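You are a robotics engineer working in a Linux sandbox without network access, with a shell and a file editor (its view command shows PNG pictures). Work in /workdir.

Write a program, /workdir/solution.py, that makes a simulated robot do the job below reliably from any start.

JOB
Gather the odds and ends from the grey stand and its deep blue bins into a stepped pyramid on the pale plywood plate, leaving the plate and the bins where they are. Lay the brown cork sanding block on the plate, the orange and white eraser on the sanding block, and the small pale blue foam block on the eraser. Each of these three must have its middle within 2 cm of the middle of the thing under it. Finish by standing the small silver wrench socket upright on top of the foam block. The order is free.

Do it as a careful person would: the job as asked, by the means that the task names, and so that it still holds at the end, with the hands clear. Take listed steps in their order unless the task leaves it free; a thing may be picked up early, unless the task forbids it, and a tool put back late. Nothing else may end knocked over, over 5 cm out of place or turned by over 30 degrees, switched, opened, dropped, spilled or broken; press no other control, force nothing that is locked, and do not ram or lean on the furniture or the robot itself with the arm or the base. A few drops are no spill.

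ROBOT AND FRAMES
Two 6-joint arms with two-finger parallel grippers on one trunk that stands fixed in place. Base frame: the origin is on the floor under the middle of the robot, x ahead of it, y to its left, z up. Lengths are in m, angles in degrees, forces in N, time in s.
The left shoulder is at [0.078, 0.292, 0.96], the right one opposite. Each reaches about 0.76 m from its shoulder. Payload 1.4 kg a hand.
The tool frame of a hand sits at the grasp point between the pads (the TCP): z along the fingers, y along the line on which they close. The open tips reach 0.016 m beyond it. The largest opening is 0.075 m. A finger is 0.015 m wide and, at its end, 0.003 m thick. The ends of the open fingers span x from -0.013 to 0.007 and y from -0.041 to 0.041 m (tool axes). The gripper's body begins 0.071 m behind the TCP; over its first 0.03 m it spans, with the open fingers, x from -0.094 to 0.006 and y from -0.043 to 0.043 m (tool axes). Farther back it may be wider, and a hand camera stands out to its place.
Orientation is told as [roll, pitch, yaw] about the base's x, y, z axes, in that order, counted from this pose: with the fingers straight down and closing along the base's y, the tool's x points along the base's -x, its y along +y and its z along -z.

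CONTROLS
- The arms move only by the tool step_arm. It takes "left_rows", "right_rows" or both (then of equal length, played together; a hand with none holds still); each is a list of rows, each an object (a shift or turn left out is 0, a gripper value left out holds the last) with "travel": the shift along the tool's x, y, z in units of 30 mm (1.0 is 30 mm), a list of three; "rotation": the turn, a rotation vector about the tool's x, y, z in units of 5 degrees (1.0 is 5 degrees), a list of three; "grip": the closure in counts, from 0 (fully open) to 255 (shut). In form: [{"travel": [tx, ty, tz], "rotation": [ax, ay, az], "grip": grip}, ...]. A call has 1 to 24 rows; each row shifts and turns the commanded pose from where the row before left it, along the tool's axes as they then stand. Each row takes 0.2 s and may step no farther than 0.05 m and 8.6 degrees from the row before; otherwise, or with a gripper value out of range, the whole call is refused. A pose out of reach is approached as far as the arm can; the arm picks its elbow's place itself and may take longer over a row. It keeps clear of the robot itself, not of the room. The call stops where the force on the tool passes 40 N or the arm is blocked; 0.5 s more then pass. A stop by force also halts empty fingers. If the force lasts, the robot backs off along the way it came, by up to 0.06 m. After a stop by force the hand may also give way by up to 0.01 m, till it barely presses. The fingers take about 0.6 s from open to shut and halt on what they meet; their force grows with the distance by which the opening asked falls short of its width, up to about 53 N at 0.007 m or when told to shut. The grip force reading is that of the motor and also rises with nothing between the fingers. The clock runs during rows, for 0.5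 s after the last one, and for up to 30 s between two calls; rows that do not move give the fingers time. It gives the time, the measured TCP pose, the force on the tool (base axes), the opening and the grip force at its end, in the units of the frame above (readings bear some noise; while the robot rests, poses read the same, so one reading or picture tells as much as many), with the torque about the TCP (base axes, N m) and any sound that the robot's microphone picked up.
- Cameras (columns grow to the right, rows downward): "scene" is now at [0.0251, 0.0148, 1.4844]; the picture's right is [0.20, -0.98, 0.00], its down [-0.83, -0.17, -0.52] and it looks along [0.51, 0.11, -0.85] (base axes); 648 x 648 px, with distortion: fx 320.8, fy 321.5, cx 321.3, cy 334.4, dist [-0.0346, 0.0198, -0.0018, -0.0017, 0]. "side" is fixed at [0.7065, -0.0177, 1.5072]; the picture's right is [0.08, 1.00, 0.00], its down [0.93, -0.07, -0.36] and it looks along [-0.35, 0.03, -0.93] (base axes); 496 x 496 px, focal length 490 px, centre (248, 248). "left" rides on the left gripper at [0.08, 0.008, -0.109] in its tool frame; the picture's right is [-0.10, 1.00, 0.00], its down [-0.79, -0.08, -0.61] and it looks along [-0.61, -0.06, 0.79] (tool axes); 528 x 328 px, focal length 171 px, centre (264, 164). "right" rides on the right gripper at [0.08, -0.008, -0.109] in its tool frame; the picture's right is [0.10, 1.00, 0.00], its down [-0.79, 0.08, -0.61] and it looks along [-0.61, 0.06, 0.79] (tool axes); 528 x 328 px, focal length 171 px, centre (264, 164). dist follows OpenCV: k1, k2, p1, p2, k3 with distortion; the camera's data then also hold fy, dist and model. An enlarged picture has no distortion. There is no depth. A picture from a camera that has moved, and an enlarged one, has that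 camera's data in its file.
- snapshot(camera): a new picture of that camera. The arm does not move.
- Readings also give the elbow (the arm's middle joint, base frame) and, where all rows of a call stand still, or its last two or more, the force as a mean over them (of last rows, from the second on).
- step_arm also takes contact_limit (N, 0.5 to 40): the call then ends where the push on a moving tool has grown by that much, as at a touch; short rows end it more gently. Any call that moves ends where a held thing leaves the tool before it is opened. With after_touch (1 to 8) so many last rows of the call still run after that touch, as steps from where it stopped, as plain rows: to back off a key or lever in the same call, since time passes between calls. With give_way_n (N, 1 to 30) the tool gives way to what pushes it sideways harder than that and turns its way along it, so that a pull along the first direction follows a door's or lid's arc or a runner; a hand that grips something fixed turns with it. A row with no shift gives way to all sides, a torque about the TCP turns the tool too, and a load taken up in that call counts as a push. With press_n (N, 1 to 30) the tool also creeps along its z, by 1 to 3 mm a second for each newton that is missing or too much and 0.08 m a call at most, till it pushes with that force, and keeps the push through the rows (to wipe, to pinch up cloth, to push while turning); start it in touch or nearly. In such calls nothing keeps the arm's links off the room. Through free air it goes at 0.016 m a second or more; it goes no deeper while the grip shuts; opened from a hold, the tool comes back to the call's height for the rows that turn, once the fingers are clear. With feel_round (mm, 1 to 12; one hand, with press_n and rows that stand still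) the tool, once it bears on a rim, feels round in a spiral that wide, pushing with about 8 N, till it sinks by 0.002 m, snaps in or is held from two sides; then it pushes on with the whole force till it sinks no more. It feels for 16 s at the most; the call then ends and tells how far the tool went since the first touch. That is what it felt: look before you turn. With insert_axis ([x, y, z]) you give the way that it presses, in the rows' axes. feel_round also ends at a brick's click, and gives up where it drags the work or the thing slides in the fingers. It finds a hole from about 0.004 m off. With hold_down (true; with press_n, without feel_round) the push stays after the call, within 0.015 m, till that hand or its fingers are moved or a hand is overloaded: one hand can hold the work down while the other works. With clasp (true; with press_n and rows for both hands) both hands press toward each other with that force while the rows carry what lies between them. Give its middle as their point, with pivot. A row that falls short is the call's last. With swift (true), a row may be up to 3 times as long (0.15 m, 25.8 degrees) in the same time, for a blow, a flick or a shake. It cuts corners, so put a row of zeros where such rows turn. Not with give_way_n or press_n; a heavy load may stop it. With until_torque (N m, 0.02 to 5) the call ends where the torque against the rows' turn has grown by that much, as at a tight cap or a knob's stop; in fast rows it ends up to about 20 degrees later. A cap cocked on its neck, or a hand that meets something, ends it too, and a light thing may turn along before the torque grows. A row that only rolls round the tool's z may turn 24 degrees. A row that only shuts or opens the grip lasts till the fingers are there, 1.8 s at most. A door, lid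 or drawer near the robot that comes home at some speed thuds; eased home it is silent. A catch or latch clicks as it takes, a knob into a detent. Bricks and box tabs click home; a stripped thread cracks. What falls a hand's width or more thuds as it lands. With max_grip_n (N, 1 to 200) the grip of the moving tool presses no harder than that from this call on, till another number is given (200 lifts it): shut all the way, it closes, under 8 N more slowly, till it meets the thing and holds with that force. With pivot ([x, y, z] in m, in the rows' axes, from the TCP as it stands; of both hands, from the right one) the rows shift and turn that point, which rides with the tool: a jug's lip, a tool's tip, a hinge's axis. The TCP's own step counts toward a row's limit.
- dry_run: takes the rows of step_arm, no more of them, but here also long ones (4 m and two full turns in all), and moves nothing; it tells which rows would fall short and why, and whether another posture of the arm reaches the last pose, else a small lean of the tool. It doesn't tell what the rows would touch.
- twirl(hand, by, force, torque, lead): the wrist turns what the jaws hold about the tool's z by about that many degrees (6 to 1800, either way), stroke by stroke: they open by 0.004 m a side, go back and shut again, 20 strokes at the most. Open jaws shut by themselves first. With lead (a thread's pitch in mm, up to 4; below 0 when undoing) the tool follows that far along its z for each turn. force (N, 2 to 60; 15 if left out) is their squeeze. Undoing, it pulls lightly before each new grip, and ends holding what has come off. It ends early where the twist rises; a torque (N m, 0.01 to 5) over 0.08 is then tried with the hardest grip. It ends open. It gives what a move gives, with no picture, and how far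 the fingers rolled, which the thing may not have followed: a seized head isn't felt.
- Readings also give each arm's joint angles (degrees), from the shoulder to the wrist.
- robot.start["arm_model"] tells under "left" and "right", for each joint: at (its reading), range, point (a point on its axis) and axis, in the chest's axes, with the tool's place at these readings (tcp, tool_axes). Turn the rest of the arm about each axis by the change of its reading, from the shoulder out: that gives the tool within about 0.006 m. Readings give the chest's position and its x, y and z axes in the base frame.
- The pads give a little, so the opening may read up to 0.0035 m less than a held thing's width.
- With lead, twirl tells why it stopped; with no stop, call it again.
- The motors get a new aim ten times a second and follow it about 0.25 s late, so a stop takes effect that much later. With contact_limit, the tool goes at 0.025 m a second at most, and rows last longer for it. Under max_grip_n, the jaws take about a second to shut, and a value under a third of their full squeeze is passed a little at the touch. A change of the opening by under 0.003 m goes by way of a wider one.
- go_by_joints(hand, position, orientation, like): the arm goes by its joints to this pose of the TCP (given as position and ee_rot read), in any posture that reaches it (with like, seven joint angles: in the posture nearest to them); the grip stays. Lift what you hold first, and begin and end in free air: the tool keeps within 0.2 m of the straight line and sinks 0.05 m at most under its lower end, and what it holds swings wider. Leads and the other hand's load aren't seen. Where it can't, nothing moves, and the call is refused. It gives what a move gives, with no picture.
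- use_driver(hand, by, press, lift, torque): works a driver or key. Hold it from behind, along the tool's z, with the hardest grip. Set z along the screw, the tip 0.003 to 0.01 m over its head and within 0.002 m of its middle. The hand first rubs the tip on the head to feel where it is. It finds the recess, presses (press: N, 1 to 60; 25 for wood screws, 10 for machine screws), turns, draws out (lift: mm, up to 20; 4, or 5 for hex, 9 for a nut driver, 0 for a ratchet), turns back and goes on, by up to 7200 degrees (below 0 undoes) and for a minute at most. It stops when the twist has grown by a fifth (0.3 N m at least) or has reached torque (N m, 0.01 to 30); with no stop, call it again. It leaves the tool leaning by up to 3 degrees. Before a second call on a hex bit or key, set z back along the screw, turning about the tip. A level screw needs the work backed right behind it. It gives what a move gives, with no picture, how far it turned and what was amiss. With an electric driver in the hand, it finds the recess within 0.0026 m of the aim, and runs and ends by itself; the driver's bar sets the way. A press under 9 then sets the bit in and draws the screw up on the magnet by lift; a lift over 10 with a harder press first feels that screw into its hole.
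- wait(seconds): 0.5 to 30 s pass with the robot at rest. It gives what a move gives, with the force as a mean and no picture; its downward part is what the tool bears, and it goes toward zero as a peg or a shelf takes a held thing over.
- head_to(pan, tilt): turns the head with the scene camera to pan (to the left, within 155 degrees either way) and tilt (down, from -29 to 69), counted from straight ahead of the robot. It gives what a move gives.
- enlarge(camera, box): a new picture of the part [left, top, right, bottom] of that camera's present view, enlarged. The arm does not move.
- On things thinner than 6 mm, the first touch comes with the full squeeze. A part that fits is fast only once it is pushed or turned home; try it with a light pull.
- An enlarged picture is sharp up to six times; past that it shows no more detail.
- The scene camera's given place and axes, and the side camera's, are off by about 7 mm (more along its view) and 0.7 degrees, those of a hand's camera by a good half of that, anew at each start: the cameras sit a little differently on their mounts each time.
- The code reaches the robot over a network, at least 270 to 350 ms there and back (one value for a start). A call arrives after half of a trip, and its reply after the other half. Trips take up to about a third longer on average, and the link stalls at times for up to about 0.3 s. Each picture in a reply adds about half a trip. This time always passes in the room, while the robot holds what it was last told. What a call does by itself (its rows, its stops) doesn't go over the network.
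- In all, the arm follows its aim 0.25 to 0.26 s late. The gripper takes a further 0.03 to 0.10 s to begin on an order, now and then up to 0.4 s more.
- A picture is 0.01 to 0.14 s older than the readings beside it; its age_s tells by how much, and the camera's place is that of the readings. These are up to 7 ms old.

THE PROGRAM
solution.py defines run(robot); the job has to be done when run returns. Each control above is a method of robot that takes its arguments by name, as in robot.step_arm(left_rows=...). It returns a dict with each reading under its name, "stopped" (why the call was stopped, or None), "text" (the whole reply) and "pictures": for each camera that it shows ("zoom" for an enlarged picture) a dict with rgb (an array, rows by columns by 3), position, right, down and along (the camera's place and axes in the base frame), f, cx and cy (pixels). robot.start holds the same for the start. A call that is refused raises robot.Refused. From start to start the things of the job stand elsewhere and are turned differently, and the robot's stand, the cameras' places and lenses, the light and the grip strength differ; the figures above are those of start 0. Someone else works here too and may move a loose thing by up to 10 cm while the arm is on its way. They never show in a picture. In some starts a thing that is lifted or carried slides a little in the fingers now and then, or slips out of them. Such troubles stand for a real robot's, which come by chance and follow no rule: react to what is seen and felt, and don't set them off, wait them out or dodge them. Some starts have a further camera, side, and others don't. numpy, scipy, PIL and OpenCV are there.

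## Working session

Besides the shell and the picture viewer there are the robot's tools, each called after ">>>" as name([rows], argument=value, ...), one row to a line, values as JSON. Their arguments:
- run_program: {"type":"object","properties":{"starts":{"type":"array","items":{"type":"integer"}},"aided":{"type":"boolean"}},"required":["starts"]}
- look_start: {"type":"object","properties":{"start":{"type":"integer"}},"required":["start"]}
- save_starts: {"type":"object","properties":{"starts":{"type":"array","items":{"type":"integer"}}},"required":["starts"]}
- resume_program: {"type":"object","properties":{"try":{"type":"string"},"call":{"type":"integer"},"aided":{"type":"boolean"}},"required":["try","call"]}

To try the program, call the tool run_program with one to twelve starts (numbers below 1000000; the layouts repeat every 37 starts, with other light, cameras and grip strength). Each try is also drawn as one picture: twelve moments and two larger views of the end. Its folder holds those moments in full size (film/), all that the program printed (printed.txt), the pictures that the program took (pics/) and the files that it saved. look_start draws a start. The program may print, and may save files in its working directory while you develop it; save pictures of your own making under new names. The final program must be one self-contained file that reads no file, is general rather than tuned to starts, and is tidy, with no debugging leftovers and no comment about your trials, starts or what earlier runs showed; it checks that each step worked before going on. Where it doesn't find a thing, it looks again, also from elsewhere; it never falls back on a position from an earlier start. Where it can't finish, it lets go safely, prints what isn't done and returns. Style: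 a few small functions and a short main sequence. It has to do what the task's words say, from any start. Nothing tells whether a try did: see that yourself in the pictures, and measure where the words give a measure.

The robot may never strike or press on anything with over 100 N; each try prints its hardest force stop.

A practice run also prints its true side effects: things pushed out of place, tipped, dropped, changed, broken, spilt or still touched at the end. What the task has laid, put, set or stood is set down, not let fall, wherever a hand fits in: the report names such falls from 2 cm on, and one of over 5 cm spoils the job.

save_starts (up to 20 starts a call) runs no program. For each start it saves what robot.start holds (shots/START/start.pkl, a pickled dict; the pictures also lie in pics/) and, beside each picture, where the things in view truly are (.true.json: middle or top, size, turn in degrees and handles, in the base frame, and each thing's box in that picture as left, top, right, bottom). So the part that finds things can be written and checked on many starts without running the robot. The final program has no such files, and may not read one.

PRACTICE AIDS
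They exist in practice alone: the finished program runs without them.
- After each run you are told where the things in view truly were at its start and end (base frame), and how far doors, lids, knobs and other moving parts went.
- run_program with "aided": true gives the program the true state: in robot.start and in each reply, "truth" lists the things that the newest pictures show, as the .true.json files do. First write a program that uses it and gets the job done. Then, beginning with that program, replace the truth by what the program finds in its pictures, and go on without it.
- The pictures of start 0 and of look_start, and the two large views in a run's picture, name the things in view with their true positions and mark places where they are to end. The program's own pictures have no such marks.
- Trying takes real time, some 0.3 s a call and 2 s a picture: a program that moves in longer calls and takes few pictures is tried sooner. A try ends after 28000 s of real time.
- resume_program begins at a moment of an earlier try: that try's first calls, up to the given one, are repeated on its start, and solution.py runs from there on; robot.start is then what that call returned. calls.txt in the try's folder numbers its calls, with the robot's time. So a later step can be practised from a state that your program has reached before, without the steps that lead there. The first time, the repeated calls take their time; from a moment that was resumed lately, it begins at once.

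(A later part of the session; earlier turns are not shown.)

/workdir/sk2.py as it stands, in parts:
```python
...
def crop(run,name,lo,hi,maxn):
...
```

View /workdir/runs/043_start135/film.png

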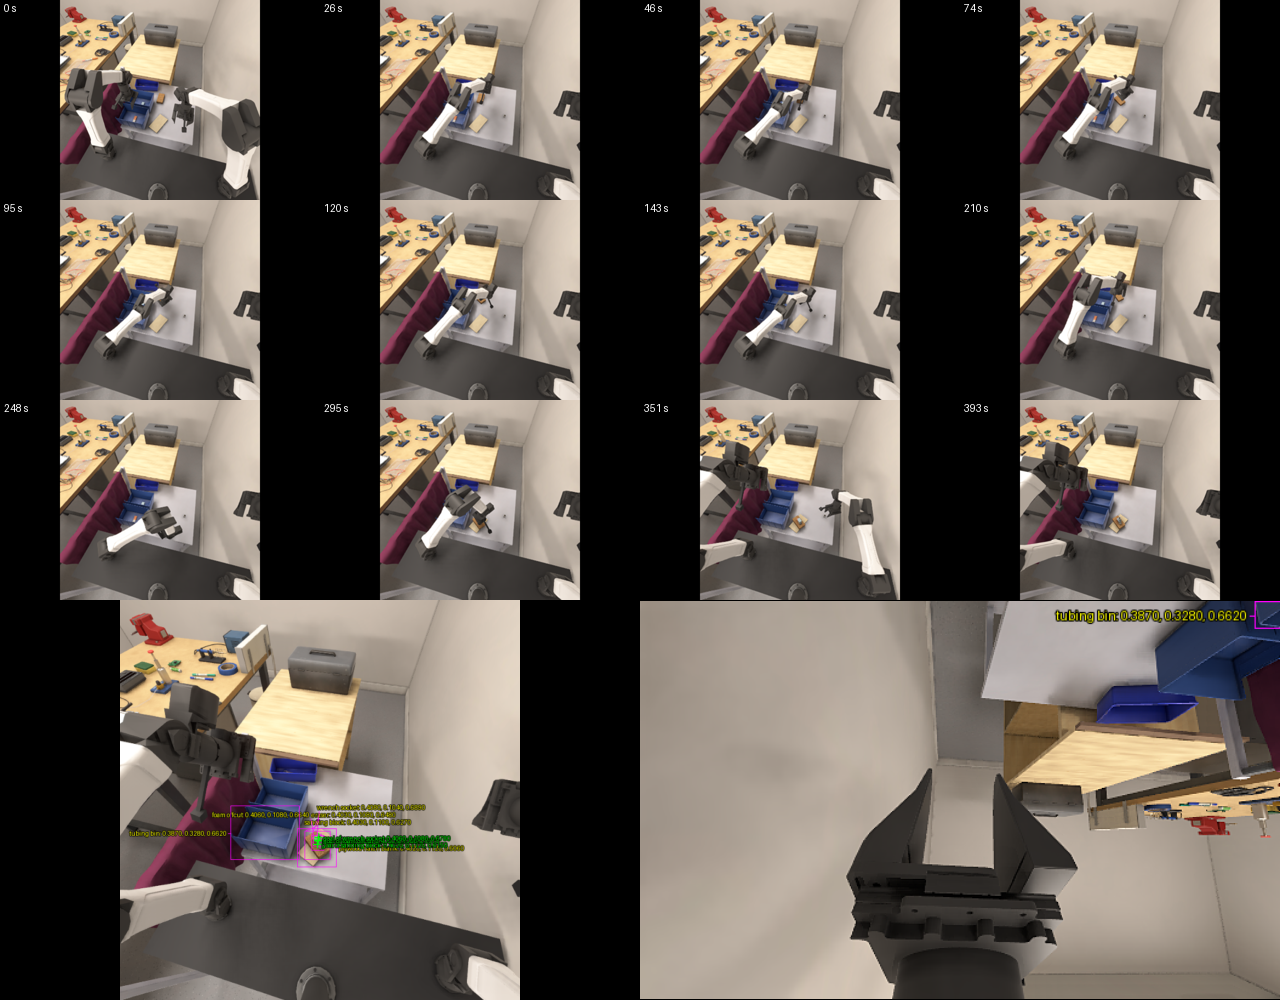

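```bash
cd /workdir; python - <<'E'
import glob
from PIL import Image, ImageDraw
sheet=Image.new("RGB",(4*330,3*330))
for k,s in enumerate(range(129,141)):
    f=sorted(glob.glob(f"runs/043_start{s}/pics/*.png"))[-1]
    im=Image.open(f).convert("RGB"); w,h=im.size
    im=im.crop((w//8,0,w*7//8,h*3//4)).resize((330,330),Image.LANCZOS)
    ImageDraw.Draw(im).text((4,4),f"{s} {f.split('/')[-1]}",fill=(255,0,0))
    sheet.paste(im,(330*(k%4),330*(k//4)))
sheet.save("/tmp/ends043.png")
E
for s in 132 135 140; do echo == $s; head -c 3800 runs/043_start$s/calls.txt | cut -c1-110 | head -45; done
```

```text
== 132
1 3.3 s step_arm
2 6.0 s step_arm
3 6.5 s enlarge
4 10.9 s enlarge
5 12.6 s enlarge
6 13.9 s enlarge
7 21.1 s step_arm
8 21.5 s snapshot
9 23.6 s step_arm
10 25.2 s step_arm
11 25.6 s snapshot
12 27.5 s step_arm
13 28.8 s step_arm
14 30.0 s step_arm
15 32.2 s step_arm
16 32.5 s snapshot
17 34.6 s step_arm
18 36.6 s step_arm
19 39.2 s step_arm
20 40.9 s step_arm
21 45.9 s step_arm
22 46.3 s enlarge
23 51.1 s step_arm
24 56.0 s step_arm
25 56.5 s snapshot
26 62.9 s step_arm
27 63.3 s snapshot
28 71.4 s step_arm
29 77.0 s step_arm
30 77.4 s snapshot
31 79.6 s step_arm
32 80.1 s snapshot
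33 82.7 s step_arm
34 83.1 s snapshot
35 85.5 s step_arm
36 85.9 s snapshot
37 88.2 s step_arm
38 90.2 s step_arm
39 91.5 s step_arm
40 94.5 s step_arm
41 95.0 s snapshot
42 97.5 s step_arm
43 97.9 s snapshot
44 99.8 s step_arm
45 102.0 s step_arm
== 135
1 2.6 s step_arm
2 6.1 s step_arm
3 6.4 s enlarge
4 10.5 s enlarge
5 12.0 s enlarge
6 13.1 s enlarge
7 26.2 s step_arm
8 26.5 s snapshot
9 32.6 s step_arm
10 32.9 s snapshot
11 38.6 s step_arm
12 38.9 s snapshot
13 41.1 s step_arm
14 41.5 s snapshot
15 43.2 s step_arm
16 43.5 s snapshot
17 46.0 s step_arm
18 46.3 s snapshot
19 48.0 s step_arm
20 49.9 s step_arm
21 53.1 s step_arm
22 54.6 s step_arm
23 57.5 s step_arm
24 57.8 s snapshot
25 69.1 s step_arm
26 73.9 s step_arm
27 74.3 s snapshot
28 82.5 s step_arm
29 82.8 s snapshot
30 85.0 s step_arm
31 86.9 s step_arm
32 87.2 s snapshot
33 89.0 s step_arm
34 91.2 s step_arm
35 91.5 s snapshot
36 94.9 s step_arm
37 96.7 s step_arm
38 98.5 s step_arm
39 100.3 s step_arm
40 103.1 s step_arm
41 104.7 s step_arm
42 109.9 s step_arm
43 110.2 s snapshot
44 120.5 s step_arm
45 120.9 s snapshot
== 140
1 2.6 s step_arm
2 5.5 s step_arm
3 5.8 s enlarge
4 9.7 s enlarge
5 11.0 s enlarge
6 12.1 s enlarge
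7 19.3 s step_arm
8 19.6 s snapshot
9 21.6 s step_arm
10 22.0 s snapshot
11 24.0 s step_arm
12 25.4 s step_arm
13 26.8 s step_arm
14 28.4 s step_arm
15 28.7 s snapshot
16 30.2 s step_arm
17 31.8 s step_arm
18 32.1 s snapshot
19 34.0 s step_arm
20 35.6 s step_arm
21 36.7 s step_arm
22 38.1 s step_arm
23 43.1 s step_arm
24 43.4 s enlarge
25 48.2 s step_arm
26 53.0 s step_arm
27 53.3 s snapshot
28 55.3 s step_arm
29 56.9 s step_arm
30 57.1 s snapshot
31 58.6 s step_arm
32 59.8 s step_arm
33 61.0 s step_arm
34 62.4 s step_arm
35 64.3 s step_arm
36 64.6 s snapshot
37 66.4 s step_arm
38 67.8 s step_arm
39 69.2 s step_arm
40 70.6 s step_arm
41 72.3 s step_arm
42 74.2 s step_arm
43 77.0 s step_arm
44 77.3 s snapshot
45 79.1 s step_arm
```

View /tmp/ends043.png

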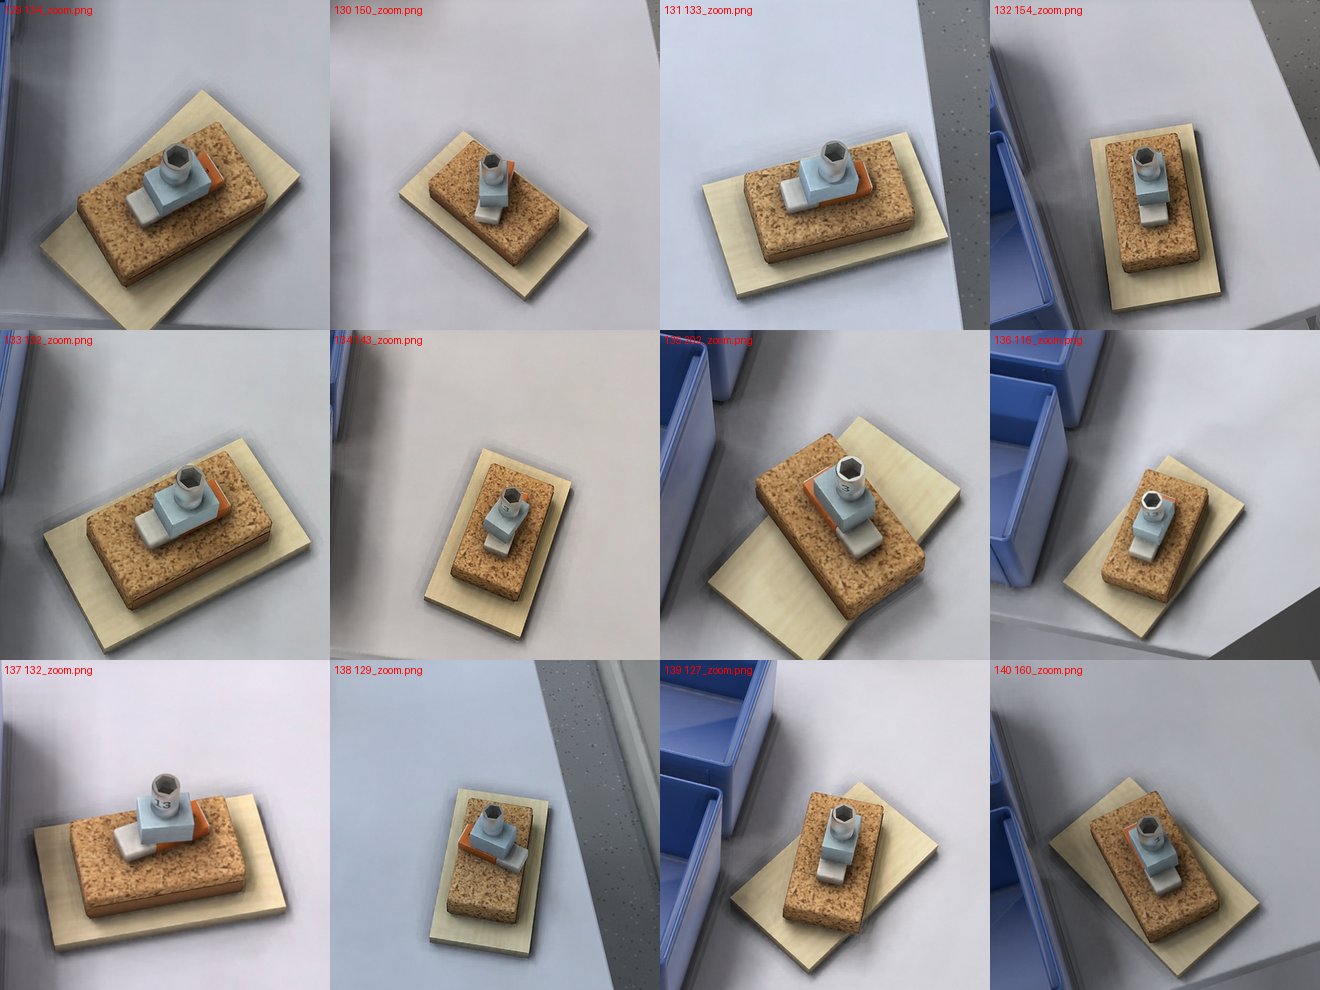

